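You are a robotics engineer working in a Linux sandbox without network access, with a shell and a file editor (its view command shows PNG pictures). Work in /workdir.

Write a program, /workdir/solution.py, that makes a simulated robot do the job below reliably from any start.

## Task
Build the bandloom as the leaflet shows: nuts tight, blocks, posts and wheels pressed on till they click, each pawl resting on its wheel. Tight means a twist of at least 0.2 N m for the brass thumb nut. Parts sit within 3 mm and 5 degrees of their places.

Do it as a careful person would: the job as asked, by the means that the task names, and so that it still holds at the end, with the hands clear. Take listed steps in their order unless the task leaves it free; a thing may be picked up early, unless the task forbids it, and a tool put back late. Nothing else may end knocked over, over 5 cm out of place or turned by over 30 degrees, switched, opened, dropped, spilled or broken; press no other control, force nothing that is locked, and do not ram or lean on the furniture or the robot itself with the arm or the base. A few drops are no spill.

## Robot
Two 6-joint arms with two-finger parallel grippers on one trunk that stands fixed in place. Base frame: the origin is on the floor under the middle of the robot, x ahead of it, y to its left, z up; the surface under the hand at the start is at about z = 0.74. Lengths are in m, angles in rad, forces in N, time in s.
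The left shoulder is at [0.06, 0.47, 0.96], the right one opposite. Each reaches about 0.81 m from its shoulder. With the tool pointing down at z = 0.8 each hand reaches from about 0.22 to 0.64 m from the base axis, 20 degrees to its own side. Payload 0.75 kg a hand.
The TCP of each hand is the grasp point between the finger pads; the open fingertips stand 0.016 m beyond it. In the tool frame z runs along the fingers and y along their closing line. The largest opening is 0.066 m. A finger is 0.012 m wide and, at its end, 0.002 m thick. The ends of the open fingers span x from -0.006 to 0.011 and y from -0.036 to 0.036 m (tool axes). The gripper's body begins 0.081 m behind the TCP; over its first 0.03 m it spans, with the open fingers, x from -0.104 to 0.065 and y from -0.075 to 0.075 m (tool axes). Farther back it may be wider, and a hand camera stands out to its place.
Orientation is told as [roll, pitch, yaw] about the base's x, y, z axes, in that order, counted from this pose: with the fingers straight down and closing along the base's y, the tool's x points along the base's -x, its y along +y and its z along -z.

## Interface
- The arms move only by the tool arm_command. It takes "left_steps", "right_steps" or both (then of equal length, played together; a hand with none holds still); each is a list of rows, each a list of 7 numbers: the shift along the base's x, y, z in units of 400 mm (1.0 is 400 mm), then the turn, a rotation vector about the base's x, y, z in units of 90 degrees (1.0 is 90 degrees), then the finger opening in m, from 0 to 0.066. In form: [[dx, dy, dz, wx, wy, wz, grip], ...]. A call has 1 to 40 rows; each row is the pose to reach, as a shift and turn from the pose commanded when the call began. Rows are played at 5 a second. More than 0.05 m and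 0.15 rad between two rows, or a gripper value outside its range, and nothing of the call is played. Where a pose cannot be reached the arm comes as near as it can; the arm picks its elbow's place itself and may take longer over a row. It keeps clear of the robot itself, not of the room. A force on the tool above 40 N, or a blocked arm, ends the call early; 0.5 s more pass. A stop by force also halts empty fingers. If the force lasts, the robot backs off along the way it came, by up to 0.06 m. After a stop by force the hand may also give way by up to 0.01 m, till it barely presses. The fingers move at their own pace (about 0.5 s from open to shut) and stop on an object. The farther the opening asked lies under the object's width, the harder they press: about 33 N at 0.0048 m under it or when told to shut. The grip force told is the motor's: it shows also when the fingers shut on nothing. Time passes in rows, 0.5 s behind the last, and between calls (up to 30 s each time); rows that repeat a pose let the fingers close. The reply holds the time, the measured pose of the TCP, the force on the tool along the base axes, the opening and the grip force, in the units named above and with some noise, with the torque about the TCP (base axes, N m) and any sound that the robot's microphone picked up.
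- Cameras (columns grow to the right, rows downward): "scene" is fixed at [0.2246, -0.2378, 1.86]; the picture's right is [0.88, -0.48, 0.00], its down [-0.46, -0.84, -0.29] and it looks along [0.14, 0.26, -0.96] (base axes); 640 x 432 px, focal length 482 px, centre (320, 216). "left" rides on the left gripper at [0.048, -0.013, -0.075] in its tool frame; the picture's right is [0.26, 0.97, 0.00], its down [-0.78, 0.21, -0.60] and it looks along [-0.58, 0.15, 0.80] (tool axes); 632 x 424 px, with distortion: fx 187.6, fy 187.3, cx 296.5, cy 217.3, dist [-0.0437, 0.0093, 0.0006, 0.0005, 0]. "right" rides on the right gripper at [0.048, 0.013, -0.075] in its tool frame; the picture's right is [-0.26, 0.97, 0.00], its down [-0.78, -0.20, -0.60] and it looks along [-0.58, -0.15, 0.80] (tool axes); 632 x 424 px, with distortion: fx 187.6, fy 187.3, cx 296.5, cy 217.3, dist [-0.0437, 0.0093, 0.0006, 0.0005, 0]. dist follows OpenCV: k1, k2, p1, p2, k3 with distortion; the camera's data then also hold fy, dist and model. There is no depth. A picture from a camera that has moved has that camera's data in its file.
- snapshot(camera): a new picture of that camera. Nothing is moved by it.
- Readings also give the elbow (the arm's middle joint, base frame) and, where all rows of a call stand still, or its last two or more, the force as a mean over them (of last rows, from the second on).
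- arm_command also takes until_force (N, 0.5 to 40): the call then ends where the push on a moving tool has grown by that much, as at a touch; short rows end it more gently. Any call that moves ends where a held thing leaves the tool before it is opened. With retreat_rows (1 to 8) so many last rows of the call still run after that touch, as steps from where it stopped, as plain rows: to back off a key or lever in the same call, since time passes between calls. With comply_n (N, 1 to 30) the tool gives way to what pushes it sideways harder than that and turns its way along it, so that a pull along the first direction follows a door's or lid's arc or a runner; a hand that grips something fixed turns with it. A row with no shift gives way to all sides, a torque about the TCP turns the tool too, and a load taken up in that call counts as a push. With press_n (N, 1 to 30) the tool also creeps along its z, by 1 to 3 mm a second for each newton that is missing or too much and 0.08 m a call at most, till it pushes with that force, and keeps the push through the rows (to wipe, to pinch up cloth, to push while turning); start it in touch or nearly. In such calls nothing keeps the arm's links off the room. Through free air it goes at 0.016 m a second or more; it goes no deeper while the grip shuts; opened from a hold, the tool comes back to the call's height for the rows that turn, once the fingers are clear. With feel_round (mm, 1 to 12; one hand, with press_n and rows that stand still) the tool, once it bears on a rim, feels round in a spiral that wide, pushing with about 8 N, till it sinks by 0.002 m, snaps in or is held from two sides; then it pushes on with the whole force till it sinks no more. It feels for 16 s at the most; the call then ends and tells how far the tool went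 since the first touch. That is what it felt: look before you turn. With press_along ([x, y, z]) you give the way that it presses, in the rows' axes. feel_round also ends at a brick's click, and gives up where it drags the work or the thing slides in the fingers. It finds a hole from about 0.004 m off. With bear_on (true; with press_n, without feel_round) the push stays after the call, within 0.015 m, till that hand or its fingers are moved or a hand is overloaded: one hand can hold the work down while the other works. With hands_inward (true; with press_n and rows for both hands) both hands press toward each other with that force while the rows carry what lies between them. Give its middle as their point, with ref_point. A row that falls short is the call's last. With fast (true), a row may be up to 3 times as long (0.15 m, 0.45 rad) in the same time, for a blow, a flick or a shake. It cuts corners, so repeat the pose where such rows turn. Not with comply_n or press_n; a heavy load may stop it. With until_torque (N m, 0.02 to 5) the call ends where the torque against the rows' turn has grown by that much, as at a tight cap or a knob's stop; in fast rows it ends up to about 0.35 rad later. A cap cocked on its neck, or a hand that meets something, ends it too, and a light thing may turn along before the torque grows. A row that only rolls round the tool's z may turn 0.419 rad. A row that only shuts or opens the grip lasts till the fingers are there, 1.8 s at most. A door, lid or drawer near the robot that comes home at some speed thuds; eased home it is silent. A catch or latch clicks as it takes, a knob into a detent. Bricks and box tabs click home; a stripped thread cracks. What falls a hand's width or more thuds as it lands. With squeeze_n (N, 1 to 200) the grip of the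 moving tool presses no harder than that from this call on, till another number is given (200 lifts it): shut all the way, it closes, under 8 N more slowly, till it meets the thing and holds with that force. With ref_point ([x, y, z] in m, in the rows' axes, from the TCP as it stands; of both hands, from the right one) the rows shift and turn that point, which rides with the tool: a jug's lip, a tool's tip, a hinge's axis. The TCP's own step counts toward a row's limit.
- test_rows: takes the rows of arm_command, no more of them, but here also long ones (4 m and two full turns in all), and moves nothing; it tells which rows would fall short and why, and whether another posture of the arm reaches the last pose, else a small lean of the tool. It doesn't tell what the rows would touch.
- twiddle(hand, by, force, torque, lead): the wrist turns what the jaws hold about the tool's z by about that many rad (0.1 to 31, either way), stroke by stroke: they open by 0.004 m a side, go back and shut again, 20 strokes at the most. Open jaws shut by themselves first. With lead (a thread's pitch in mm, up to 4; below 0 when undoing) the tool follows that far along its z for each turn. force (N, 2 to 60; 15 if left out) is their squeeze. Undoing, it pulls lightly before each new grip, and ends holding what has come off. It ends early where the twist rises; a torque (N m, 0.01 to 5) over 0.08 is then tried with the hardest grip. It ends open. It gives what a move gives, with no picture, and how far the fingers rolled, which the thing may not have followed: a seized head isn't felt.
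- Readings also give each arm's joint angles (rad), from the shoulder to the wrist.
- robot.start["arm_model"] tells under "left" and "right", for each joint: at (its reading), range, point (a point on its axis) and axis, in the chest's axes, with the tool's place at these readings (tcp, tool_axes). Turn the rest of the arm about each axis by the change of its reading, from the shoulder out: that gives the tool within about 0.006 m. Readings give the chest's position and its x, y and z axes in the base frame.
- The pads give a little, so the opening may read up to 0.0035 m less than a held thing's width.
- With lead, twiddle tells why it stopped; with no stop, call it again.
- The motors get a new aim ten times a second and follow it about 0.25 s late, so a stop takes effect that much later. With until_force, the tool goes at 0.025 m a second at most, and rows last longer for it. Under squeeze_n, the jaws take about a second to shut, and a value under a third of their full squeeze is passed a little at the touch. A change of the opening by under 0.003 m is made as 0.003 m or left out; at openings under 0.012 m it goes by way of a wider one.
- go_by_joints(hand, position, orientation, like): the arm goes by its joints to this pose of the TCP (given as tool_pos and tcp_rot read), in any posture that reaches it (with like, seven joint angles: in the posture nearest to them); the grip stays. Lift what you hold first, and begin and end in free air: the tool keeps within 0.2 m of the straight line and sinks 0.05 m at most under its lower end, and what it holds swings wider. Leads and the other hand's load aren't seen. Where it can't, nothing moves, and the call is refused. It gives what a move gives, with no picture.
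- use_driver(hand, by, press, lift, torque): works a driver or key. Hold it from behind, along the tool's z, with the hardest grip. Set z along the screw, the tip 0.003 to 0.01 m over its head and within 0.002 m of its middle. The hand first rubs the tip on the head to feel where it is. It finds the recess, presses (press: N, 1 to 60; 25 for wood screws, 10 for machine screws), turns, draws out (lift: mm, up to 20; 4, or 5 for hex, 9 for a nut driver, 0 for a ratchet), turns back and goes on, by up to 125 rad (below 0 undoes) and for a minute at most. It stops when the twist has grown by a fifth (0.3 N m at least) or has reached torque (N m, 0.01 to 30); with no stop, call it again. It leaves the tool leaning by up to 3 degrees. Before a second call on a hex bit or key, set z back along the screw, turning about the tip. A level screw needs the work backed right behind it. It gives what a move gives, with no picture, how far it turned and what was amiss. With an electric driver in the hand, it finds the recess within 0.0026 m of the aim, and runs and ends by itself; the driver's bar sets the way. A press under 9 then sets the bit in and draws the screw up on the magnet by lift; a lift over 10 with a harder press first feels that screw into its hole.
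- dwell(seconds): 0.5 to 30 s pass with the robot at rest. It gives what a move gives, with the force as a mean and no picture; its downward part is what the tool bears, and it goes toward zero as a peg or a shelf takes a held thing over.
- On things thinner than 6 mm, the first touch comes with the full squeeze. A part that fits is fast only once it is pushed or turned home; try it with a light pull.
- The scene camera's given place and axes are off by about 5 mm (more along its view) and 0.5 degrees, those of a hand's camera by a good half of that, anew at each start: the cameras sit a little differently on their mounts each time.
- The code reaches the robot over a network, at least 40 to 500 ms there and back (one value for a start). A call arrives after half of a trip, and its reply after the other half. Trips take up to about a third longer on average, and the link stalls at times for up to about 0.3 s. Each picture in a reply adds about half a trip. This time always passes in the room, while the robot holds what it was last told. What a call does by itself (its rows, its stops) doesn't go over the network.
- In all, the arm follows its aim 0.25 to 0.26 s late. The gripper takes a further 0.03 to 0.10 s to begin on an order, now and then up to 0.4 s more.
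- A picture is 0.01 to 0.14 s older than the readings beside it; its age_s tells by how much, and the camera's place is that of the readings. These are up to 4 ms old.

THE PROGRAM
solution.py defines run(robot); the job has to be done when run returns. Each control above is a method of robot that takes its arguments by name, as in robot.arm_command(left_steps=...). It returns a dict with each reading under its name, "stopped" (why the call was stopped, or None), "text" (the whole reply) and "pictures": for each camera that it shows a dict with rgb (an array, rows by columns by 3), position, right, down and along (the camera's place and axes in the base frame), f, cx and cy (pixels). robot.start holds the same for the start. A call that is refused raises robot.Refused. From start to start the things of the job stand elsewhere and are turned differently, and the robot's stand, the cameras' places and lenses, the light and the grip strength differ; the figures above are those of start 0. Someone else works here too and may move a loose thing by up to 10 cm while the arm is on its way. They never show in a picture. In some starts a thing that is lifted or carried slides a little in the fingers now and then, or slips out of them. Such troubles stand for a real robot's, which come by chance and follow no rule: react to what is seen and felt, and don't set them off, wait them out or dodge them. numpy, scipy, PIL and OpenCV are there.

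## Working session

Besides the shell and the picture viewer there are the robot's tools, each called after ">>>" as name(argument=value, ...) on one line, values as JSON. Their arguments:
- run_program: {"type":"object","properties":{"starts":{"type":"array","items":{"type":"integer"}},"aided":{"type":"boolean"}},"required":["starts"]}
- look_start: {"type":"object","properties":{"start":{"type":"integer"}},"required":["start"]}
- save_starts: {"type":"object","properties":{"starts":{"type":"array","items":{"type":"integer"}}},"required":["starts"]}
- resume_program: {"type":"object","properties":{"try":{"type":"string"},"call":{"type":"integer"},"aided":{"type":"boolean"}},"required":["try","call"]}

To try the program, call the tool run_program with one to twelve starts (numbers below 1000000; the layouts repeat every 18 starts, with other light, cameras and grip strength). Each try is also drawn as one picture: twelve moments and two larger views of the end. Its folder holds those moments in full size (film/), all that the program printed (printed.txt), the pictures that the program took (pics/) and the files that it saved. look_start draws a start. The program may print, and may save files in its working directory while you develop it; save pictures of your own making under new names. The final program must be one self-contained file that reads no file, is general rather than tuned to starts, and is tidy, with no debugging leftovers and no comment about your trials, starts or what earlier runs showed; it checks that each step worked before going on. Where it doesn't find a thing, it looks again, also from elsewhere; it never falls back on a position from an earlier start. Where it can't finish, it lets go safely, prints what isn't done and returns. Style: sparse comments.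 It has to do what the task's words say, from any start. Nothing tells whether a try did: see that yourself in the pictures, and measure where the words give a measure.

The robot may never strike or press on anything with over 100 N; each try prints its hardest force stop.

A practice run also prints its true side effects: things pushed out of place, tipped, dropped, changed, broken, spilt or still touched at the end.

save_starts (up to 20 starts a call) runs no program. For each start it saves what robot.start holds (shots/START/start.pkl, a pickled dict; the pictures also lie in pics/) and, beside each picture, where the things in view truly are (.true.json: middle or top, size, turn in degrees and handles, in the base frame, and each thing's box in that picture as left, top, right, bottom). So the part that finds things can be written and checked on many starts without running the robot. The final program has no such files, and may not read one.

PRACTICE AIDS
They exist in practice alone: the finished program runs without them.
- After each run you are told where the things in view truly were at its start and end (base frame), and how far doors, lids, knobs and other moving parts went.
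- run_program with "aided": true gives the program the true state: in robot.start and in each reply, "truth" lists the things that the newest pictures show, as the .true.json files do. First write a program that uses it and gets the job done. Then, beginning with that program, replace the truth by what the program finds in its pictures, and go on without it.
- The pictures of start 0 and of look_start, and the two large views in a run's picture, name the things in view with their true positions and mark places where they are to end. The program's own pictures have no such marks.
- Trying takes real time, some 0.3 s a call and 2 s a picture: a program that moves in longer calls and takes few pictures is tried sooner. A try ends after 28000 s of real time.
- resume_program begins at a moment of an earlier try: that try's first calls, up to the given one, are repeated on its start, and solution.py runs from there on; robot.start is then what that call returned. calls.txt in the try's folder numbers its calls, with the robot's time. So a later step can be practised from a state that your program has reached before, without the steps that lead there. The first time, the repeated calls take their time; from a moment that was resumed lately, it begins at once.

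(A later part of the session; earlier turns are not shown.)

```bash
cd /workdir; cat src/k_build.py
```

```text
# ---------------------------------------------------------------- building

TIGHT = 0.26


class Builder(Hands):
    drags = 0

    def stretch(self, T):
        """How awkward the places on a base at these poses are for the arms."""
        places = [goal for goal in self.goals if goal.kind in (NUT, BOBBIN, *PRESSED)]
        far = self.far(apply(T, [goal.T[:3, 3] for goal in places]))
        return ((far - [0.56 if goal.kind is NUT else 0.585 for goal in places]).clip(0) ** 2) @ [20000 if goal.kind is NUT else 600 for goal in places]

    def beside(self, T, things, margin):
        """For each pose of the base, which of the things are nearer than the margin to its outline or to the wheels' way."""
        def distance(P):
            x, y, z = np.moveaxis(P, -1, 0)
            return np.maximum(abs(x) - PLATE.shape.hi[0], np.maximum(y, -y - 0.055 * (z > 0.025)) - PLATE.shape.hi[1]).min(-1)

        return np.array([distance(apply(inv(T), apply(t.T, t.shape.skin(0.01)))) < margin for t in things])

    def site_base(self):
        """Drags the base by a pin to where the arms reach its places, and clears the ground there first."""
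        mat = self.things[0]
        for _ in range(12):
            self.take_stock()
            small = [t for t in self.loose() if t.shape.radius < 0.06]
            fixed = [t for t in self.things[1:] if t not in small + self.loom]
            ways, best = grid(*[np.arange(-12, 13) * 0.01] * 2, [0]), (np.inf,)
            for x, y, _, h in PINS[:6]:
                pin = np.array([x, y, h]) * MM
                path = dragged(self.base.T, pin, ways, 0.1)
                corners = apply(inv(mat.T) @ path[-1], PLATE.shape.corners)
                overhang = np.maximum(mat.shape.lo - corners, corners - mat.shape.hi)[..., :2].max((1, 2)).clip(0)
                near = self.beside(path[-1], small, 0.02) | self.beside(path[2], small, 0.005)
                cost = (self.stretch(path[-1]) + 0.7 * near.sum(0) + (overhang / 0.01) ** 2 + 4 * np.linalg.norm(ways, axis=1) + ways.any(1) * (0.7 + 2 * self.drags + 0.5 * (h < 20))
                        + 9 * (self.beside(path[-1], fixed, 0.012) | self.beside(path[2], fixed, 0.004)).sum(0)
                        + 99 * ways.any(1) * (norm((apply(self.base.T, pin) - self.arms[0].shoulder)[:2]) > 0.66))
                i = np.argmin(cost)
                if cost[i] < best[0]:
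                    best = cost[i], pin, ways[i], path[:, i], [t for t, close in zip(small, near[:, i]) if close]
            _, pin, way, path, blocking = best
            log('say', 'site', best[0], mm(pin, 0), mm(way, 0), 'stretch', self.stretch(self.base.T), self.stretch(path[-1]), [t.kind.name for t in blocking])  #dbg
            if blocking:
                self.put_aside(blocking[0], [(PLATE.shape, T @ at_mm(y=y)) for T in path[[2, -1]] for y in (0, -55)])
            elif way.any():
                self.drag(pin, way)
                self.drags += 1
            else:
                return
            log('checkpoint', self, 'site')  #dbg

    def drag(self, pin, way):
        arm, start = self.arms[0], apply(self.base.T, pin - 0.007 * EZ * (pin[2] > 0.02) - 0.006 * EZ * (pin[2] < 0.02))
        self.park(self.other(arm))
        out = unit((start - arm.shoulder) * (1, 1, 0))
        options = [pose(expm(np.cross(out, EZ) * tilt) @ expm(EZ * heading(out)) @ DOWN, start) @ pose(p=-TIP) for tilt in (0, 0.2, 0.4, 0.6)]
        T = next(T for T in options if slack(arm.joints(moved(T, np.array([0 * way, way, 0.03 * EZ])))).min() > 0.1)
        G = inv(self.base.T) @ T
        self.travel(arm, T @ shift(z=-BACK), 0.02)
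        self.look(arm)
        self.reach(arm, self.base, G)
        arm.set_grip(0)
        before = arm.tool()
        if arm.gap > 0.003:
            self.line(arm, moved(before, way), 0.005, push=unit(way) * 6)
            way = (arm.tool() - before)[:3, 3] * (1, 1, 0)
            self.base.T = dragged(self.base.T, pin, way[None], 0.1, 30)[-1, 0]
        self.back_off(arm, 0.01)
        self.line(arm, moved(arm.tool(), 0.04 * EZ), grip=WIDEST)
        self.find_loom(arm.snapshot(), 0.024)
        self.look(arm)

    def insert(self, arm, goal, place):
        """Puts the held part to its place, given in the base's frame, searching under a light push where it sticks."""
        def tool(out, aside=0.0, spin=0.0):
            motion = np.concatenate(np.broadcast_arrays(aside - np.multiply.outer(out, way), np.multiply.outer(spin, way)), -1)
            return nudged(self.base.T @ aim, motion) @ inv(arm.hold)

        def off():
            return diff(inv(self.base.T) @ arm.held.T, aim)

        def left():
            return -off()[:3] @ goal.way

        def go(out, free):
            self.line(arm, tool(out), 0.002)
            arm.steer(self.base.T[:3, :3] @ (off()[:3] * free))
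            log('say', '  tap', mm(off()), arm.force)  #dbg

        def spiral(out):
            s, start = np.linspace(0, 1, 38), self.rng.uniform(0, 2 * PI)
            angles, size = 16 * s + start, np.minimum(6 * s, 1.2 - 1.2 * s)
            aside = np.outer(np.cos(angles), self.base.T[:3, 0]) + np.outer(np.sin(angles), np.cross(way, self.base.T[:3, 0]))
            spin = min(0.06, 0.004 / goal.kind.shape.radius) * np.sin(27 * s + start) * (upright and goal.kind not in (NUT, BOBBIN))
            arm.sweep(arm.joints(tool(out - stride * (0.35 + 0.45 * s), 0.7 * stride * size[:, None] * aside, size * spin)), np.zeros(3))
            self.check(arm)

        way, upright = self.base.T[:3, :3] @ goal.way, goal.way[2] < 0
        aim, out, stride = place, goal.depth, 0.008 if upright else 0.005
        self.park(self.other(arm))
        self.travel(arm, tool(goal.depth + 0.014))
        self.look(arm)
        for attempt in range(12):
            if attempt % 3 == 0:
                aim = moved(place, self.rng.normal(0, 0.0012 * (attempt > 3), 3) * (1 - abs(goal.way)))
                self.line(arm, tool(out + 0.004), 0.005)
                self.look(arm)
                self.settle(arm, tool(out + 0.002), 0.0006, 4)
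                log('say', '  hover', mm(off()))  #dbg
            else:
                spiral(out)
                self.look(arm)
                log('say', '  spiral', mm(off()), arm.force)  #dbg
            while left() > 0.2 * stride:
                out = left()
                go(max(out - stride, -stride / 2), 1 - abs(goal.way))
                if left() > out - 0.4 * stride:
                    break
            if left() < goal.play:
                self.look(arm)
                log('say', '  in', mm(off()))  #dbg
            out = left()
            if out < goal.play:
                break
        else:
            self.line(arm, tool(goal.depth + 0.014))
            raise Mishap(f'the {goal.kind.name} does not go in')
        aim = place
        for _ in range(4):
            if goal.kind in (BLOCK, POST, HEDDLE) and abs(off()[1]) > 0.0011:
                go(left() + 0.002, EY)

    def put_in(self, goal):
        """Brings a part to the goal and lets it go there. Returns the arm that did it."""
        if not self.held and not self.loose(goal.kind):
            self.search([goal.kind])
        if not self.held and not self.loose(goal.kind):
            raise Mishap(f'no {goal.kind.name} is to be found')
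        try:
            arm, T = self.fetch(self.held or self.loose(goal.kind), lambda planner: goal.station(planner, self.base, self.room()))
        except Stuck:
            self.make_way(goal)
            raise
        self.insert(arm, goal, inv(self.base.T) @ T)
        log('checkpoint', self, 'inserted ' + goal.kind.name)  #dbg
        return self.release(arm, goal)

    def make_way(self, goal):
        """When no grasp will do: looks again, then moves the part, and in turn with that what lies near it or its place."""
        thing = self.rng.choice(self.held or self.loose(goal.kind))
        near = [t for t in self.loose() if t is not thing and max(overlap(t, thing), overlap(t, Thing(goal.kind, self.base.T @ goal.T))) > -0.03]
        if not self.failures and not self.held:
            thing.lost = True
            self.duds.append(thing.centre)
        else:
            self.put_aside(self.rng.choice(near) if near and self.failures % 3 == 0 and not self.held else thing)

    def release(self, arm, goal):
        if goal.kind in (BLOCK, POST):
            self.press(arm, goal, 24)
        goal.thing, arm.held.T = arm.held, self.base.T @ goal.T
        self.loom.append(goal.thing)
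        self.let_go(arm)
        return arm

    def sight(self, goal, views):
        """Fits the goal's part to the views, near its place. Tells whether they show it there."""
        thing, way = goal.thing, self.base.T[:3, :3] @ goal.way
        scenery, along = [t for t in self.scenery() if t is not thing], np.outer(way, way)
        prior = spread((0.001, 0.02)) + block_diag(0.003 ** 2 * along, 0.06 ** 2 * along)
        found = fittest(fitted(thing, moved(self.base.T @ goal.T, -out * way), views, scenery, prior) for out in (0, 0.004, 0.008, 0.012))
        sharpen(found, views, scenery, prior)
        thing.T, thing.fit = found.T, found.fit
        log('say', '  sight', len(views), '%.2f' % thing.fit)  #dbg
        return goal.admits(inv(self.base.T) @ thing.T) and thing.fit > (0.47 if len(views) < 2 else 0.4)

    def inspect(self, goal, arm=None):
        """Makes sure that the goal's part is in its place: by the hand that is there, else from several sides."""
        centre = apply(self.base.T @ goal.T, goal.kind.centre)
        if not (arm and self.sight(goal, [self.look(arm)]) or self.sight(goal, self.gather(centre[:2] - 0.03, centre[:2] + 0.03, 4, MAT + 0.11))):
            self.disown(goal)
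            raise Mishap(f'the {goal.kind.name} is not in its place')

    def disown(self, goal):
        self.loom.remove(goal.thing)
        goal.thing.lost, goal.thing, goal.done, goal.clicked = True, None, False, False

    def place(self, goal):
        self.take_stock()
        stray = [t for t in self.loose(goal.kind) if not goal.thing and not self.held and norm((t.T - self.base.T @ goal.T)[:3, 3]) < 0.01]
        if stray and goal.presses < 3 and goal.admits(inv(self.base.T) @ stray[0].T):
            goal.thing = stray[0]
            self.loom.append(goal.thing)
        else:
            self.inspect(goal, None if goal.thing else self.put_in(goal))
        if goal.kind is NUT:
            self.screw(goal)
        elif goal.kind is PAWL:
            self.bed(goal)
        if not self.listen(goal) and goal.kind in PRESSED:
            self.press_home(goal)
        goal.done, goal.thing.T = True, self.base.T @ goal.T
        log('checkpoint', self, 'placed ' + goal.kind.name)  #dbg

    def listen(self, goal):
        """Whether the goal's part has clicked in; a pop casts doubt on its neighbours too."""
        for sound in self.heard:
            for other in self.goals if sound == 'pop' else ():
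                if other.kind in PRESSED and norm((other.T - goal.T)[:3, 3]) < 0.06:
                    other.done = other.clicked = False
            goal.clicked = sound != 'pop'
        self.heard.clear()
        return goal.clicked

    def press(self, arm, goal, limit):
        """Pushes down harder and harder until the part snaps in or gives way, and then only lightly."""
        q, start = arm.q, arm.tool()
        for force in range(6, 60, 4):
            if self.listen(goal) or arm.stopped or force > 6 and arm.force[2] > limit or (start - arm.tool())[2, 3] > 0.01:
                break
            arm.play([arm.pushing(q, -force * EZ)] * 3)
            log('say', '  press', force, mm(diff(inv(self.base.T) @ arm.tool(), inv(self.base.T) @ start)[:3]), arm.force)  #dbg
        arm.play(np.linspace(arm.aim, arm.pushing(arm.q, -4 * EZ), 4)[1:])

    def approach(self, places, gap, leans):
        """Takes the hand that suits best to just behind one of the fingertips' poses, given in the base's frame, leaning if need be.

        Returns the arm and the tool's pose at that place.
        """
        def cost(arm, G, lean):
            T = self.base.T @ G
            reach = awkwardness(arm.joints(np.array([T, T @ shift(z=-BACK)]))).max() + norm(lean) ** 2
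            return reach + tightness(room.clearance(hand_solids(T @ shift(z=-0.006), gap), 0.01)) if reach < np.inf else reach

        room = self.room()
        options = [(arm, place @ pose(expm(lean)) @ flip @ pose(p=-TIP), lean)
                   for place, arm, flip, lean in itertools.product(places, self.arms, HALF_TURN, np.array(leans))]
        arm, G, _ = min(options, key=lambda option: cost(*option))
        log('say', '  approach', arm.side, '%.2f' % cost(arm, G, _), _, mm(apply(G, TIP), 0))  #dbg
        self.park(self.other(arm))
        self.travel(arm, self.base.T @ G @ shift(z=-BACK), gap)
        self.look(arm)
        return arm, G

    def pinch(self, places, gap):
        """Pinches a part against the side's wall. Returns the arm that did it."""
        arm, G = self.approach(places, gap, np.outer(np.arange(-3, 4) * 0.27, EY))
        self.reach(arm, self.base, G)
        arm.set_grip(0)
        log('say', '  pinch', mm(arm.gap), arm.squeeze, mm(diff(inv(self.base.T) @ arm.tool(), G)))  #dbg
        self.back_off(arm, gap - 2 * SPARE)
        return arm

    def press_home(self, goal):
        """Pushes a block or a post down with the fingertips, or pinches a wheel on."""
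        x, y, z = goal.T[:3, 3]
        if goal.kind is WHEEL:
            arm = self.pinch([pose(expm(-0.27 * s * EZ) @ DOWN, (x + 0.0165 * s, y - 0.0065, z + 0.003)) for s in (np.sign(x), -np.sign(x))], WIDEST)
        else:
            place = pose(expm(PI / 2 * EZ * (goal.kind is POST)) @ DOWN, (x, y, z + goal.kind.shape.hi[2] + max(goal.out, 0.002) + 0.004))
            arm, G = self.approach([place], 0.015 if goal.kind is POST else 0.003, LEANS[:17])
            self.reach(arm, self.base, G)
            self.line(arm, moved(arm.tool(), -0.004 * EZ), 0.002)
            self.press(arm, goal, 33)
            self.line(arm, arm.tool() @ shift(z=-BACK))
        goal.presses += 1
        self.inspect(goal, arm)
        if not self.listen(goal) and (goal.out > 0.0012 or goal.presses < 2):
            if goal.presses % 3 == 0:
                self.disown(goal)
            raise Mishap(f'the {goal.kind.name} does not click')

    def bed(self, goal):
        """Pinches a pawl up to the wall if it stands off, and turns the wheel on until the pawl drops between two teeth."""
        x, y, z = goal.T[:3, 3]
        for attempt in range(5):
            if goal.out > 0.0018 and attempt % 3 == 0:
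                arm = self.pinch([pose(DOWN, (x + 0.011 * np.sign(x), y + 0.006, z - 0.004))], 0.05)
            elif goal.spin * np.sign(x) > 0.06:
                arm, G = self.approach([pose(expm(PI / 2 * EZ) @ DOWN, (x + 0.052 * np.sign(x), y - 0.002, z - 0.008))], 0.0, LEANS)
                self.reach(arm, self.base, G)
                self.line(arm, moved(arm.tool(), -0.013 * EZ), 0.002)
                self.line(arm, arm.tool() @ shift(z=-BACK - 0.013))
            else:
                return
            self.inspect(goal, arm)

    def screw(self, goal):
        """Runs the nut down its stud, stroke by stroke, and near the end in short steps while watching the twist."""
        def joints(rolls, height=0.0):
            level = pose(DOWN, (self.base.T @ goal.T)[:3, 3] + (thread + height) * EZ)
            return arm.joints(level @ turn(EZ, rolls - arm.joints(level)[5]) @ pose(p=-TIP))

        nut, thread, idle, twist, misses = goal.thing, np.clip(goal.out, 0, 0.006), [0.1], 0.0, 0
        arm, _ = self.approach([pose(DOWN, goal.T[:3, 3] + 0.013 * EZ)], 0.032, [(0, 0, 0)])
        for _ in range(14):
            arm.glide([joints(arm.q[5], 0.013)], grip=0.032)
            arm.roll(-2.8)
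            nut.T = self.base.T @ goal.T @ shift(z=thread)
            self.look(arm)
            arm.glide([joints(-2.8, 0.006), joints(-2.8)], 0.004)
            arm.settle(joints(-2.8), 0.001)
            arm.set_grip(0)
            gap, start, roll = arm.gap, apply(arm.tool(), TIP), -2.8
            misses += abs(gap - 0.025) > 0.003
            while abs(gap - 0.025) < 0.003 and roll < 2.75 and twist < TIGHT and arm.gap > 0.023 and norm(apply(arm.tool(), TIP) - start) < 0.006:
                step = min(0.08 if twist > 0.07 else 0.28 if thread < 0.003 else 5.6, 2.8 - roll)
                path, roll = joints(np.linspace(roll, roll + step, int(step / 0.14) + 2)), roll + step
                turned = arm.sweep(path, -6 * EZ, **{'until_torque': 0.2} if step > 1 else {})
                twist = arm.torque[2] - np.median(idle) if turned else max(twist, 0.1)
                idle += [arm.torque[2]] if turned and twist < 0.07 else []
                log('say', '  twist', '%.2f %.2f' % (arm.q[5], twist), mm(apply(inv(arm.tool()), nut.T[:3, 3])), mm(arm.gap)) if twist > 0.07 or step > 1 else 0  #dbg
                if not turned:
                    break
            thread = max(thread - (arm.q[5] + 2.8) / (2 * PI) * MM, 0.0)
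            arm.glide([arm.q])
            arm.set_grip(0.032)
            if twist >= TIGHT or misses > 1:
                break
        self.line(arm, arm.tool() @ shift(z=-BACK))
        self.inspect(goal, arm)
        if twist < TIGHT or goal.out > 0.003:
            raise Mishap('the nut does not come tight')
```

```bash
cd /workdir; cat src/f_find.py src/g_room.py src/l_run.py
```

```text
# ---------------------------------------------------------------- finding parts

CELL, LAYER = 0.003, 0.007


def level_at(things, xy):
    """The height of the table, the mat, the base or a flange on it at these places."""
    xy = np.asarray(xy)[..., :2]
    z = np.full(xy.shape[:-1], TABLE)
    for t in things:
        flange = t.kind in SIDES and not t.in_hand and t.T[2, 2] > 0.999 and t.T[2, 3] > MAT + 0.01
        if flange or t.kind in (SHEET, PLATE, BASE):
            p, (lo, hi) = (xy - t.T[:2, 3]) @ t.T[:2, :2], FLANGE if flange else (t.shape.lo[:2], t.shape.hi[:2])
            z = np.where(((p > lo) & (p < hi)).all(-1), np.maximum(t.T[2, 3] + 0.0096 * flange, z), z)
    return z


def overlap(a, b):
    """How deep two things reach into one another."""
    apart = norm(apply(a.T, a.shape.middle) - apply(b.T, b.shape.middle)) - a.shape.radius - b.shape.radius
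    if apart > 0:
        return -apart
    a, b = sorted((a, b), key=lambda t: t.shape.radius)
    P = np.r_[a.shape.skin(0.004), [h.mean(0) for h in a.shape.hulls]]
    return -b.shape.distance(apply(inv(b.T) @ a.T, P)).min()


def best_views(views, thing, things, count):
    """The views that show the thing largest and clearest, with weights."""
    P = thing.shape.skin(thing.shape.radius / 2)
    P = apply(thing.T, P[::len(P) // 12 + 1] * 0.7 + thing.kind.centre * 0.3)
    rays = [P - v.T[:3, 3] for v in views]
    worth = np.array([np.minimum(v.f[0] / np.linalg.norm(ray, axis=1), 1300) * (unit(ray) @ v.T[:3, 2] > 0.4) * (0.5 - unit(ray)[:, 2]) * v.open_to(P)
                      for v, ray in zip(views, rays)])
    order = np.argsort(-worth.mean(1))[:2 * count]
    worth = np.array([worth[i] * views[i].open_to(P, in_front(views[i], thing, things)) for i in order])
    worth = worth.mean(1) * (worth > 0).mean(1)
    keep = [i for i in np.argsort(-worth)[:count] if worth[i] > 0]
    return [views[order[i]] for i in keep], worth[keep] / (worth[keep].sum() + 1e-9)


@functools.cache
def attitudes(kind, leaning, spacing):
    """Poses in which the kind lies on the level 0 with its centre over the origin: firmly, or in any way."""
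    ups = list(kind.ups if leaning else kind.ups[:max(kind.stands, 1)])
    for tilt in (0.33, 0.66) if leaning else ():
        for up, a in itertools.product(kind.ups, np.arange(0, 2 * PI, 0.35 / tilt)):
            u = swing(EZ, up) @ expm([tilt * np.cos(a), tilt * np.sin(a), 0]) @ EZ
            if (kind.same[:, :3, :3] @ u @ np.transpose(ups)).max() < np.cos(0.25):
                ups.append(u)
    poses = []
    for u in ups:
        span = 2 * PI / np.sum(kind.same[:, :3, :3] @ u @ u > 0.9999)
        yaws = np.linspace(0, span, int(span * kind.shape.radius / spacing) + 1 if span > 1 else 1, endpoint=False)
        poses.append(kind.resting(u, yaws, np.zeros((len(yaws), 2)), 0.0))
    return np.concatenate(poses)


def rate(thing, views, things):
    """Notes how well the pictures bear out the thing's edges, from 0 to 1."""
    total, count = 0.0, 0.0
    for v in views:
        e = Edges(v, thing.shape, thing.T, in_front(v, thing, things), not thing.in_hand)
        if len(e) > 2:
            good = e.match(*e.place(thing.T)[1:3], 1.3)[2]
            total, count = total + good @ (1 + e.outline) / 2, count + np.sum(1 + e.outline) / 2
    thing.fit = total / (count + 8)
    return thing.fit


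def fitted(thing, T, views, things, prior, sigmas=(3, 2.5, 2, 2, 1.5, 1.2), shape=None):
    """A copy of the thing, fitted to the views from the pose T on."""
    trial, things = copy.copy(thing), [t for t in things if t is not thing]
    trial.T, trial.shape = T, shape or thing.shape
    adjust([(v, trial) for v in views], [[trial]], prior, sigmas, things)
    rate(trial, views, things)
    return trial


def fittest(things):
    return max(things, key=lambda t: t.fit)


def sharpen(thing, views, things, prior):
    """Fits a toothed part anew, with its teeth."""
    for _ in range(2 if thing.kind.fine else 0):
        best = fittest(fitted(thing, T, views, things, prior, (3, 2.5, 2, 1.5, 1.2, 1), thing.kind.fine) for T in thing.T @ PHASES)
        thing.T, thing.fit = thing.kind.nearest(best.T, thing.T), best.fit


def refine(thing, views, things):
    found = fitted(thing, thing.T, views, things, spread((0.004, min(0.2, 0.008 / thing.shape.radius))))
    thing.T, thing.fit = found.T, found.fit
    return thing


def alike(kind, A, B, tolerance):
    return abs(apply(kind.nearest(A, B), kind.shape.corners) - apply(B, kind.shape.corners)).max() < tolerance


def seek(kind, poses, shifts, views, things, tries=4, worth=lambda thing: thing.fit):
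    """The best fitting thing among these poses, all near one place, and shifts of them."""
    views, weights = best_views(views, Thing(kind, poses[0]), things, 5)
    if not views:
        return None
    scores = sum(w * edge_scores(v, kind.shape, poses, shifts, 2, 40 + int(250 * kind.shape.radius)) for v, w in zip(views, weights))
    tried, found = [], []
    for i in np.argsort(-scores.max(1))[:12 * tries]:
        T = moved(poses[i], shifts[np.argmax(scores[i])])
        if len(found) < tries and not any(alike(kind, T, U, 0.006) for U in tried):
            found.append(refine(Thing(kind, T), views, things))
            tried += [T, found[-1].T]
    return max(found, key=worth)


def seek_near(thing, views, things):
    """The thing, if the views show it shifted or tilted a little from its last pose, or a pawl swung round on its pin."""
    def worth(found):
        return found.fit - 50 * max(strain(found, things) - 0.003, 0)

    kind, rng = thing.kind, np.random.default_rng(0)
    x = rng.normal(0, np.repeat([0.007 + kind.shape.radius / 8, min(0.25, 0.015 / kind.shape.radius)], 3), (2500, 6))
    x[:, 5] *= 8 if kind is PAWL else 1
    x *= rng.random(x.shape) < np.linspace(0, 0.7, len(x))[:, None]
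    poses = thing.T @ nudged(np.eye(4), np.r_[x[:1], x[x.any(1)]])
    found = seek(kind, poses, box_of(0.003, 0.003, (-0.003, 0, 0.003)), views, things, 8, worth)
    log('say', '  near', found and '%.2f %.2f' % (found.fit, worth(found)), found and mm(diff(found.T, thing.T), 0))  #dbg
    return found if found and worth(found) > 0.5 else None


def box_of(reach, step, heights=(0,)):
    across = np.arange(-reach, reach + step / 2, step)
    return grid(across, across, heights)


def rested(kind, T, things):
    """The pose near T in which the thing lies lowest on the table, the mat and the base."""
    centre, P = apply(T, kind.centre), apply(T, kind.shape.skin(kind.shape.radius / 8))
    P = P[P[:, 2] < P[:, 2].min() + 0.02]
    A = np.c_[np.ones(len(P)), (P - centre)[:, 1], (centre - P)[:, 0]]
    rise, a, b = linprog((1, 0, 0), -A, P[:, 2] - level_at(things, P), bounds=[(None, None)] + [(-0.3, 0.3)] * 2).x
    return nudged(pose(p=centre), np.array([0, 0, rise, a, b, 0])) @ pose(p=-centre) @ T


def grey_of(view, things):
    """The mat's tones in this view, or as its camera last saw them."""
    mat, eye = things[0], view.arm or view
    P = apply(mat.T, grid(np.arange(-8, 9), np.arange(-21, 22), [0]) * 0.02)
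    P = P[view.open_to(P, [t.solid for t in things[1:]]) & (unit(P - view.T[:3, 3]) @ view.T[:3, 2] > 0.4)]
    if len(P) > 20:
        eye.grey = np.median(tones(sample(view.rgb, view.project(P))), 0)
    return getattr(eye, 'grey', np.array([0, 0, 4.7]))


def colours(tone):
    """Two maps from tones that are relative to the mat's: red less yellow, and black."""
    warmth, green, light = np.moveaxis(tone, -1, 0)
    rose = green - 0.36 * warmth
    red = np.minimum(rose / 0.09 + 2.8 * (warmth - 0.45).clip(0), (warmth + 0.5 * light - 0.17) / 0.28)
    yellow = np.minimum(-rose / 0.09 - 0.35, (warmth - 0.33) / 0.22)
    return np.dstack([red.clip(0, 1) - yellow.clip(0, 1), (-light - warmth.clip(0)).clip(-1, 1)])


class Relief:
    """What the views agree on at each height over a part of the table: level edges (two layers), redness and darkness."""

    def __init__(self, views, things, lo, hi, top=0.09):
        self.lo, self.things = np.array(lo), things
        self.size = X, Y = (np.ceil((hi - self.lo) / (4 * CELL)) * 4).astype(int)
        ground = np.float32(grid(np.arange(X), np.arange(Y), [0]) * CELL + np.r_[lo, 0]).reshape(X, Y, 3)
        level = np.float32(level_at(things, ground))
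        ground = cv2.resize(ground, (Y // 4, X // 4), interpolation=cv2.INTER_AREA)
        sums = np.zeros((int(top / LAYER) + 1, 5, X, Y), np.float32)
        for v in views:
            picture = cv2.GaussianBlur(v.rgb.astype(np.float32), (0, 0), 0.8)
            hues, picture = colours(tones(picture) - grey_of(v, things)), np.sqrt(picture + 12) * 16
            for k, layer in enumerate(sums):
                ground[..., 2] = MAT + k * LAYER
                ray, (uv, flow) = ground - v.T[:3, 3], v.flow(ground.astype(float))
                far = np.linalg.norm(ray, axis=-1)
                w = v.open_to(ground.reshape(-1, 3)).reshape(far.shape) * (ray @ v.T[:3, 2] > 0.4 * far)
                w = w * np.minimum(v.f[0] / far, 900) * (ray[..., 2] / far) ** 2
                uv, flow, w = (cv2.resize(np.float32(x), (Y, X)) for x in (uv, flow[..., 2, :], w))
                uv += flow * (level - np.float32(MAT))[..., None]
                seen, hue = (cv2.remap(np.float32(x), uv, None, cv2.INTER_LINEAR) for x in (picture, hues))
                gx, gy = cv2.Sobel(seen, -1, 0, 1, scale=1 / 8), cv2.Sobel(seen, -1, 1, 0, scale=1 / 8)
                a, b, c = (cv2.transform(x, np.full((1, 3), 1 / 3)) for x in (gx * gx, gy * gy, gx * gy))
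                s = w * strength(0.6 * np.sqrt(a + b)) / (a + b + 1e-6)
                layer += [(b - a) * s, -2 * c * s, w * hue[..., 0], w * hue[..., 1], w]
        self.maps = sums[:, :4] / (sums[:, 4:] + 100)
        for layer in self.maps:
            layer[:2] = [cv2.GaussianBlur(x, (0, 0), 0.6) - cv2.blur(x, (13, 13)) for x in layer[:2]]
        for t in things:
            self.erase(t)

    def cells(self, P):
        return np.round(np.c_[P[:, :2] - self.lo, P[:, 2] - level_at(self.things, P)] / (CELL, CELL, LAYER)).astype(int)

    def erase(self, thing):
        """Takes a known thing's edges and colour out of the maps."""
        c = (self.cells(apply(thing.T, thing.shape.P))[:, None] + grid(*[(-1, 0, 1)] * 3)).reshape(-1, 3)
        x, y, z = c[((c >= 0) & (c < np.r_[self.size, len(self.maps)])).all(1)].T
        self.maps[z, :2, x, y] *= 0.2
        if thing.kind in KINDS + [LEAFLET]:
            mask = np.zeros(self.size, np.uint8)
            for hull in thing.shape.hulls:
                cv2.fillConvexPoly(mask, cv2.convexHull(np.int32(self.cells(apply(thing.T, hull))[:, 1::-1])), 1)
            self.maps[:max(z, default=0) + 2, 0 if thing.kind is LEAFLET else 2:] *= 1 - cv2.dilate(mask, np.ones((3, 3)))

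    def taps(self, kind, T, tint=1):
        """Where the maps should show the kind at the pose T: rows of x, y, height, map and weight."""
        s, (colour, weight, _) = kind.shape, LOOKS[kind]
        P, t = apply(T, s.P), s.T @ T[:3, :3].T
        total = np.cumsum(s.length * s.exposed * (abs(t[:, 2]) < 0.4) * np.where(np.maximum(s.N1 @ T[2, :3], s.N2 @ T[2, :3]) > 0.3, 1, 0.3))
        n = 24 + int(300 * s.radius)
        i = np.searchsorted(total, (np.arange(n) + 0.5) / n * total[-1])
        rows = [np.c_[P[i], np.full(n, k), w / n] for k, w in enumerate((t[i, 0] ** 2 - t[i, 1] ** 2, 2 * t[i, 0] * t[i, 1]))]
        Q = apply(T, s.skin(min(0.004, s.radius / 6)))
        Q = Q[np.argsort(-Q[:, 2])]
        spot, first = np.unique(np.round(Q[:, :2] / CELL), axis=0, return_index=True)
        around = (spot[:, None] + 2 * np.array([(1, 0), (-1, 0), (0, 1), (0, -1)])).reshape(-1, 2)
        around = around[~np.isin(around @ (1000, 1), spot @ (1000, 1))]
        for R, w in ((Q[first] * (1, 1, 0.8), tint * weight), (np.c_[around * CELL, np.full(len(around), 0.005)], -0.5 * tint * weight)):
            R = R[np.linspace(0, len(R) - 1, n).astype(int)]
            rows.append(np.c_[R, np.full(n, colour), np.full(n, w / n)])
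        return np.concatenate(rows)

    def support(self, thing):
        """How well the maps bear the thing out."""
        origin = thing.centre * (1, 1, 0) + level_at(self.things, thing.centre) * EZ
        rows = self.taps(thing.kind, moved(thing.T, -origin))
        x, y, z = np.round((rows[:, :3] + np.r_[origin[:2] - self.lo, 0]) / (CELL, CELL, LAYER)).astype(int).clip(0, np.r_[self.size, len(self.maps)] - 1).T
        return self.maps[z, rows[:, 3].astype(int), x, y] @ rows[:, 4]

    def places(self, kind, count, tint=1):
        """The poses of firm rest at which the maps show the kind best."""
        poses, (X, Y), n = attitudes(kind, False, 0.007), self.size, int(1.3 * kind.shape.radius / CELL) + 4
        maps = np.pad(self.maps, ((0, 0), (0, 0), (n, n), (n, n)))
        best, which = np.full((X, Y), -1, np.float32), np.zeros((X, Y), int)
        for k, T in enumerate(poses):
            score, rows = np.zeros((X, Y), np.float32), self.taps(kind, T, tint)
            for (x, y, z, m), w in zip(np.round(rows[:, :4] / (CELL, CELL, LAYER, 1)).astype(int), rows[:, 4]):
                score = cv2.scaleAdd(maps[min(z, len(maps) - 1), m, n + x:n + x + X, n + y:n + y + Y], w, score)
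            which[score > best], best = k, np.maximum(best, score)
        for _ in range(count):
            i, j = best_of(best)
            xy = self.lo + CELL * np.array([i, j])
            yield moved(poses[which[i, j]], np.r_[xy, level_at(self.things, xy)]), best[i, j]
            best[max(i - 4, 0):i + 5, max(j - 4, 0):j + 5] = -1


def variants(kind, T, things, leaning):
    """Poses and shifts to try for a thing that lies about at T."""
    centre = apply(T, kind.centre)
    if kind.shape.radius < 0.06:
        poses = moved(attitudes(kind, leaning, 0.005), centre * (1, 1, 0) + level_at(things, centre) * EZ)
        return poses, box_of(0.007, 0.0035, (-0.006, 0, 0.005, 0.01) if leaning else (-0.005, 0, 0.005))
    middle = pose(p=apply(T, kind.shape.middle))
    turns = turn(EZ, grid((0, PI) if len(kind.same) == 1 else (0,), (0, -0.025, 0.025)).sum(1))
    poses = [rested(kind, U, things) for U in middle @ turns @ inv(middle) @ T]
    rolls = expm(np.multiply.outer((0, -0.07, 0.07) + (-0.15, 0.15) * leaning, T[:3, 0]))
    poses = np.concatenate([pose(rolls @ U[:3, :3], U[:3, 3]) for U in poses])
    return poses, grid(np.arange(-3, 4) * 0.004, np.arange(-4, 5) * 0.003, (-0.004, 0, 0.004)) @ turn(EZ, heading(T[:3, 0]))[:3, :3].T


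def strain(thing, things):
    """How far the thing floats, or reaches into others."""
    P = apply(thing.T, thing.shape.skin(max(0.004, thing.shape.radius / 12)))
    depths = [overlap(thing, t) + 0.01 * (t.kind is thing.kind and norm(t.centre - thing.centre) < 0.008) for t in things if t is not thing and t.kind is not SHEET]
    return abs(max([(level_at(things, P) - P[:, 2]).max()] + depths))


def find(kinds, views, things, lo, hi, doubt=0.3, duds=()):
    """Adds to the things those of these kinds that they lack, as far as the views show them between two corners.

    duds are places where a find has come to nothing before.
    """
    def lacking(kind):
        return kind.count - sum(t.kind is kind for t in things)

    def judge(thing):
        clash = max(overlap(thing, t) for t in things if t.kind in KINDS) > 0.0035
        clash += 0.1 * sum(norm(thing.centre - p) < 0.012 for p in duds)
        thing.merit = thing.fit + relief.support(thing) - 30 * max(strain(thing, things) - 0.0025, 0) - clash - LOOKS[thing.kind][2]
        log('option', thing.kind.name, thing.T, thing.fit, relief.support(thing), thing.merit)  #dbg
        return thing

    def accept(least):
        while options and max(t.merit for t in options) > least:
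            thing = max(options, key=lambda t: t.merit)
            options.remove(thing)
            if lacking(thing.kind) > 0 and judge(thing).merit > least:
                things.append(thing)
                relief.erase(thing)

    relief, tried = Relief(views, things, lo, hi), set()
    options = [seek(kind, things[0].T[None] @ T, box_of(0.003, 0.003), views, things, 1) for kind in kinds for T in HOLDERS.get(kind, ())
               if lacking(kind) > 0 and ((lo < (things[0].T @ T)[:2, 3]) & (hi > (things[0].T @ T)[:2, 3])).all()]
    options = [judge(t) for t in options if t]
    accept(0)
    for leaning, extra, tint, least in ((False, 2, 1, 0.1), (True, 2, 1, 0), (True, 5, 1, -0.1), (True, 5, 0.15, -0.3))[:2 + 2 * (doubt > 0)]:
        for group in ((HEDDLE, BEAM, BRACE, PLAIN, EARED), (WHEEL, NUT, BOBBIN), (POST, BLOCK, PAWL)):
            for kind in (k for k in group if k in kinds and lacking(k) > 0):
                for T, _ in relief.places(kind, lacking(kind) + extra * (1 + kind.round), tint):
                    key = (kind, leaning) + tuple(T.round(4).ravel())
                    thing = key not in tried and seek(kind, *variants(kind, T, things, leaning), views, things, 2 + leaning)
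                    tried.add(key)
                    if thing and kind in SIDES:
                        thing = fittest(refine(Thing(side, thing.T), best_views(views, thing, things, 6)[0], things) for side in SIDES)
                    options += [judge(thing)] if thing else []
            accept(max(least, -doubt))


# ---------------------------------------------------------------- room to move

TURRET = [(115, 830), (115, 875), (85, 875), (85, 1020)]
TRUNK = Shape().block((0.0, 175), (-600, 600), (TABLE / MM, 830)).lathe(TURRET, at_mm(60, 470)).lathe(TURRET, at_mm(60, -470)).done()


@functools.cache
def tiles(shape):
    """The shape's surface points sorted into small patches: where each begins, its middle and its radius."""
    P = shape.skin(0.003 if shape.radius < 0.17 else 0.006 if shape.radius < 0.21 else 0.02).astype(np.float32)
    which = np.unique(np.floor(P / max(0.03, shape.radius / 5)), axis=0, return_inverse=True)[1].ravel()
    P, first = P[np.argsort(which)], np.cumsum(np.r_[0, np.bincount(which)])
    lo, hi = np.minimum.reduceat(P, first[:-1]), np.maximum.reduceat(P, first[:-1])
    return P, first, (lo + hi) / 2, np.linalg.norm(hi - lo, axis=1) / 2


class Room:
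    """The table, the things on it and any other solids, as obstacles; nothing is to go below the floor."""

    def __init__(self, things, solids=(), floor=TABLE):
        self.things, self.floor, self.patches = things, floor, []
        solids = [t.solid for t in things if t.kind is not SHEET] + list(solids) + [(TRUNK, np.eye(4))]
        for shape, T in solids:
            P, first = apply(np.float32(T), tiles(shape)[0]), tiles(shape)[1].tolist()
            self.patches += [P[i:j] for i, j in zip(first, first[1:])]
        self.middles = np.concatenate([apply(T, tiles(shape)[2]) for shape, T in solids])
        self.radii = np.concatenate([tiles(shape)[3] for shape, _ in solids])

    def clearance(self, solids, cap=0.02, ground=True):
        """The least distance of the (shape, pose) pairs from the obstacles, if it is under the cap."""
        for shape, T in solids:
            P = apply(T, shape.corners)
            if ground and P[:, 2].min() < self.floor + 0.03 + cap:
                cap = min(cap, (P[:, 2] - level_at(self.things, P).clip(self.floor)).min())
            M = (self.middles - T[:3, 3]) @ T[:3, :3]
            near = np.flatnonzero(np.maximum(shape.lo - M, M - shape.hi).max(1) < self.radii + cap)
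            near = near[shape.distance(M[near]) < self.radii[near] + cap] if len(near) > 4 else near
            if len(near) and cap > 0:
                cap = min(cap, float(shape.distance((np.concatenate([self.patches[i] for i in near]) - T[:3, 3]) @ T[:3, :3]).min()))
        return cap


def lowest(solids):
    return min(apply(T, shape.corners)[:, 2].min() for shape, T in solids)


def raised(arm, q, height):
    """Joint angles near q with the hand and what it holds at least so high."""
    T = arm.tool(q)
    rise = max(0.0, height - lowest(arm.solids(q)))
    inward = unit((arm.shoulder - T[:3, 3]) * (1, 1, 0))
    options = arm.joints(moved(T, rise * EZ + np.arange(12)[:, None] * 0.01 * inward))
    options = options[(slack(options) > 0) & (abs(options - q).max(1) < 1.2)]
    return options[0] if len(options) else q - 2.2 * rise * np.eye(6)[1]


def route(arm, goal, room):
    """Joint waypoints to the goal that keep clear of the room and carry nothing beyond the table's edge, or None."""
    def length(a, b):
        return abs(b - a) @ (0.6, 0.6, 0.5, 0.15, 0.25, 0.15)

    def clear(a, b):
        for s in np.random.default_rng(0).permutation(np.linspace(0, 1, int(length(a, b) / 0.02) + 2)):
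            q = a + s * (b - a)
            solids, here = arm.solids(q), arm.tool(q)[:3, 3]
            need = min([margin] + [c + 0.25 * norm(here - p) for c, p in ends])
            if room.clearance(solids[:-1], need) < need or (arm.held and here[0] < edge):
                return False
        return True

    def shortened(path):
        if len(path) < 3:
            return path
        i = next((i for i in range(len(path) - 1, 1, -1) if clear(path[0], path[i])), 1)
        return path[:1] + shortened(path[i:])

    ends = [(room.clearance(arm.solids(q)[:-1]), arm.tool(q)[:3, 3]) for q in (arm.q, goal)]
    if ends[1][0] < 0 or slack(goal) < 0:
        return None
    ends = [(min(c, 0.7 * c) - 0.001, p) for c, p in ends]
    edge = min([room.things[0].T[0, 3] - 0.19] + [p[0] - 0.04 for _, p in ends])
    for margin, height in itertools.product((0.015, 0.01), (0, 0.8, 0.84, 0.88, 0.92)):
        a, b = (raised(arm, q, height) for q in (arm.q, goal))
        path = [arm.q, a] + [raised(arm, a + (b - a) * s, height) for s in (0.33, 0.67) if height] + [b, goal]
        if all(map(clear, path, path[1:])):
            return shortened(path)[1:]
    rng, trees = np.random.default_rng(1), ([[arm.q]], [[goal]])
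    for attempt in range(1200):
        own, far = trees[attempt % 2], trees[1 - attempt % 2]
        path = own[int(len(own) * rng.random() ** 0.5)]
        T = arm.tool(path[-1])
        step = rng.normal(0, (0.03, 0.03, 0.02, 0.1, 0.1, 0.1)) + np.r_[rng.exponential(0.025) * EZ - rng.exponential(0.025) * T[:3, 2], 0, 0, 0]
        q = arm.joints(nudged(T, step * rng.random())) if rng.random() < 0.6 else path[-1] + (far[0][0] - path[-1]) * rng.exponential(0.25, 6)
        if slack(q) > 0 and length(q, path[-1]) < 0.6 and clear(path[-1], q):
            own.append(path + [q])
            link = min(far, key=lambda other: length(other[-1], q))
            if clear(q, link[-1]):
                return shortened((own[-1] + link[::-1])[::1 - 2 * (attempt % 2)])[1:]
    return None


# ---------------------------------------------------------------- the job

class Job(Builder):
    def persist(self, action, *details, keep=None, tries=8):
        """Repeats the action until it works; a part of the kind to keep may stay in the hand for one more try."""
        self.shunned = []
        for self.failures in range(tries):
            self.trying = None
            try:
                self.get_clear()
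                for thing in self.held:
                    if thing.kind is not keep or self.failures % 3 == 2:
                        self.put_aside(thing)
                return action(*details)
            except Exception as error:
                trouble = error
                self.shunned += [] if self.trying is None else [self.trying]
                log('mishap', error)  #dbg
        raise Mishap(trouble)

    def get_clear(self):
        """Draws a hand back from whatever it has run into or lost."""
        for arm in self.arms:
            if arm.stopped and arm.stopped != 'out of reach':
                self.line(arm, moved(arm.tool(), 0.02 * EZ) if arm.held else arm.tool() @ shift(z=-BACK))
            if arm.stopped or arm.held:
                arm.set_grip(arm.grip)
                self.check(arm)

    def review(self):
        """Makes sure that the parts which only lie in their places are still there."""
        self.take_stock()
        views = self.gather(self.base.T[:2, 3] - 0.14, self.base.T[:2, 3] + 0.14, 6, MAT + 0.15)
        for goal in self.goals:
            log('review', self, goal, views)  #dbg
            if goal.kind in (PAWL, BOBBIN, HEDDLE):
                goal.done = self.sight(goal, views) and goal.out < 0.003 and abs(goal.spin) < 0.08

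    def complete(self):
        while todo := [goal for goal in self.goals if not goal.done]:
            self.persist(self.place, todo[0], keep=todo[0].kind)

    def prepare(self):
        self.persist(self.survey, tries=3)
        log('checkpoint', self, 'survey')  #dbg
        with contextlib.suppress(Mishap):
            self.persist(self.site_base, tries=4)

    def build(self):
        self.complete()
        with contextlib.suppress(Mishap):
            self.persist(self.review, tries=2)
        self.complete()

    def withdraw(self):
        self.persist(lambda: [self.park(arm) for arm in self.arms], tries=6)


def run(robot):
    job = Job(robot)
    try:
        job.prepare()
        job.build()
    except Mishap as trouble:
        print('Gave up:', trouble)
    with contextlib.suppress(Mishap):
        job.withdraw()
    undone = [goal.kind.name for goal in job.goals if not goal.done]
    print('Not done: ' + ', '.join(undone) if undone else 'The bandloom is built.')
```

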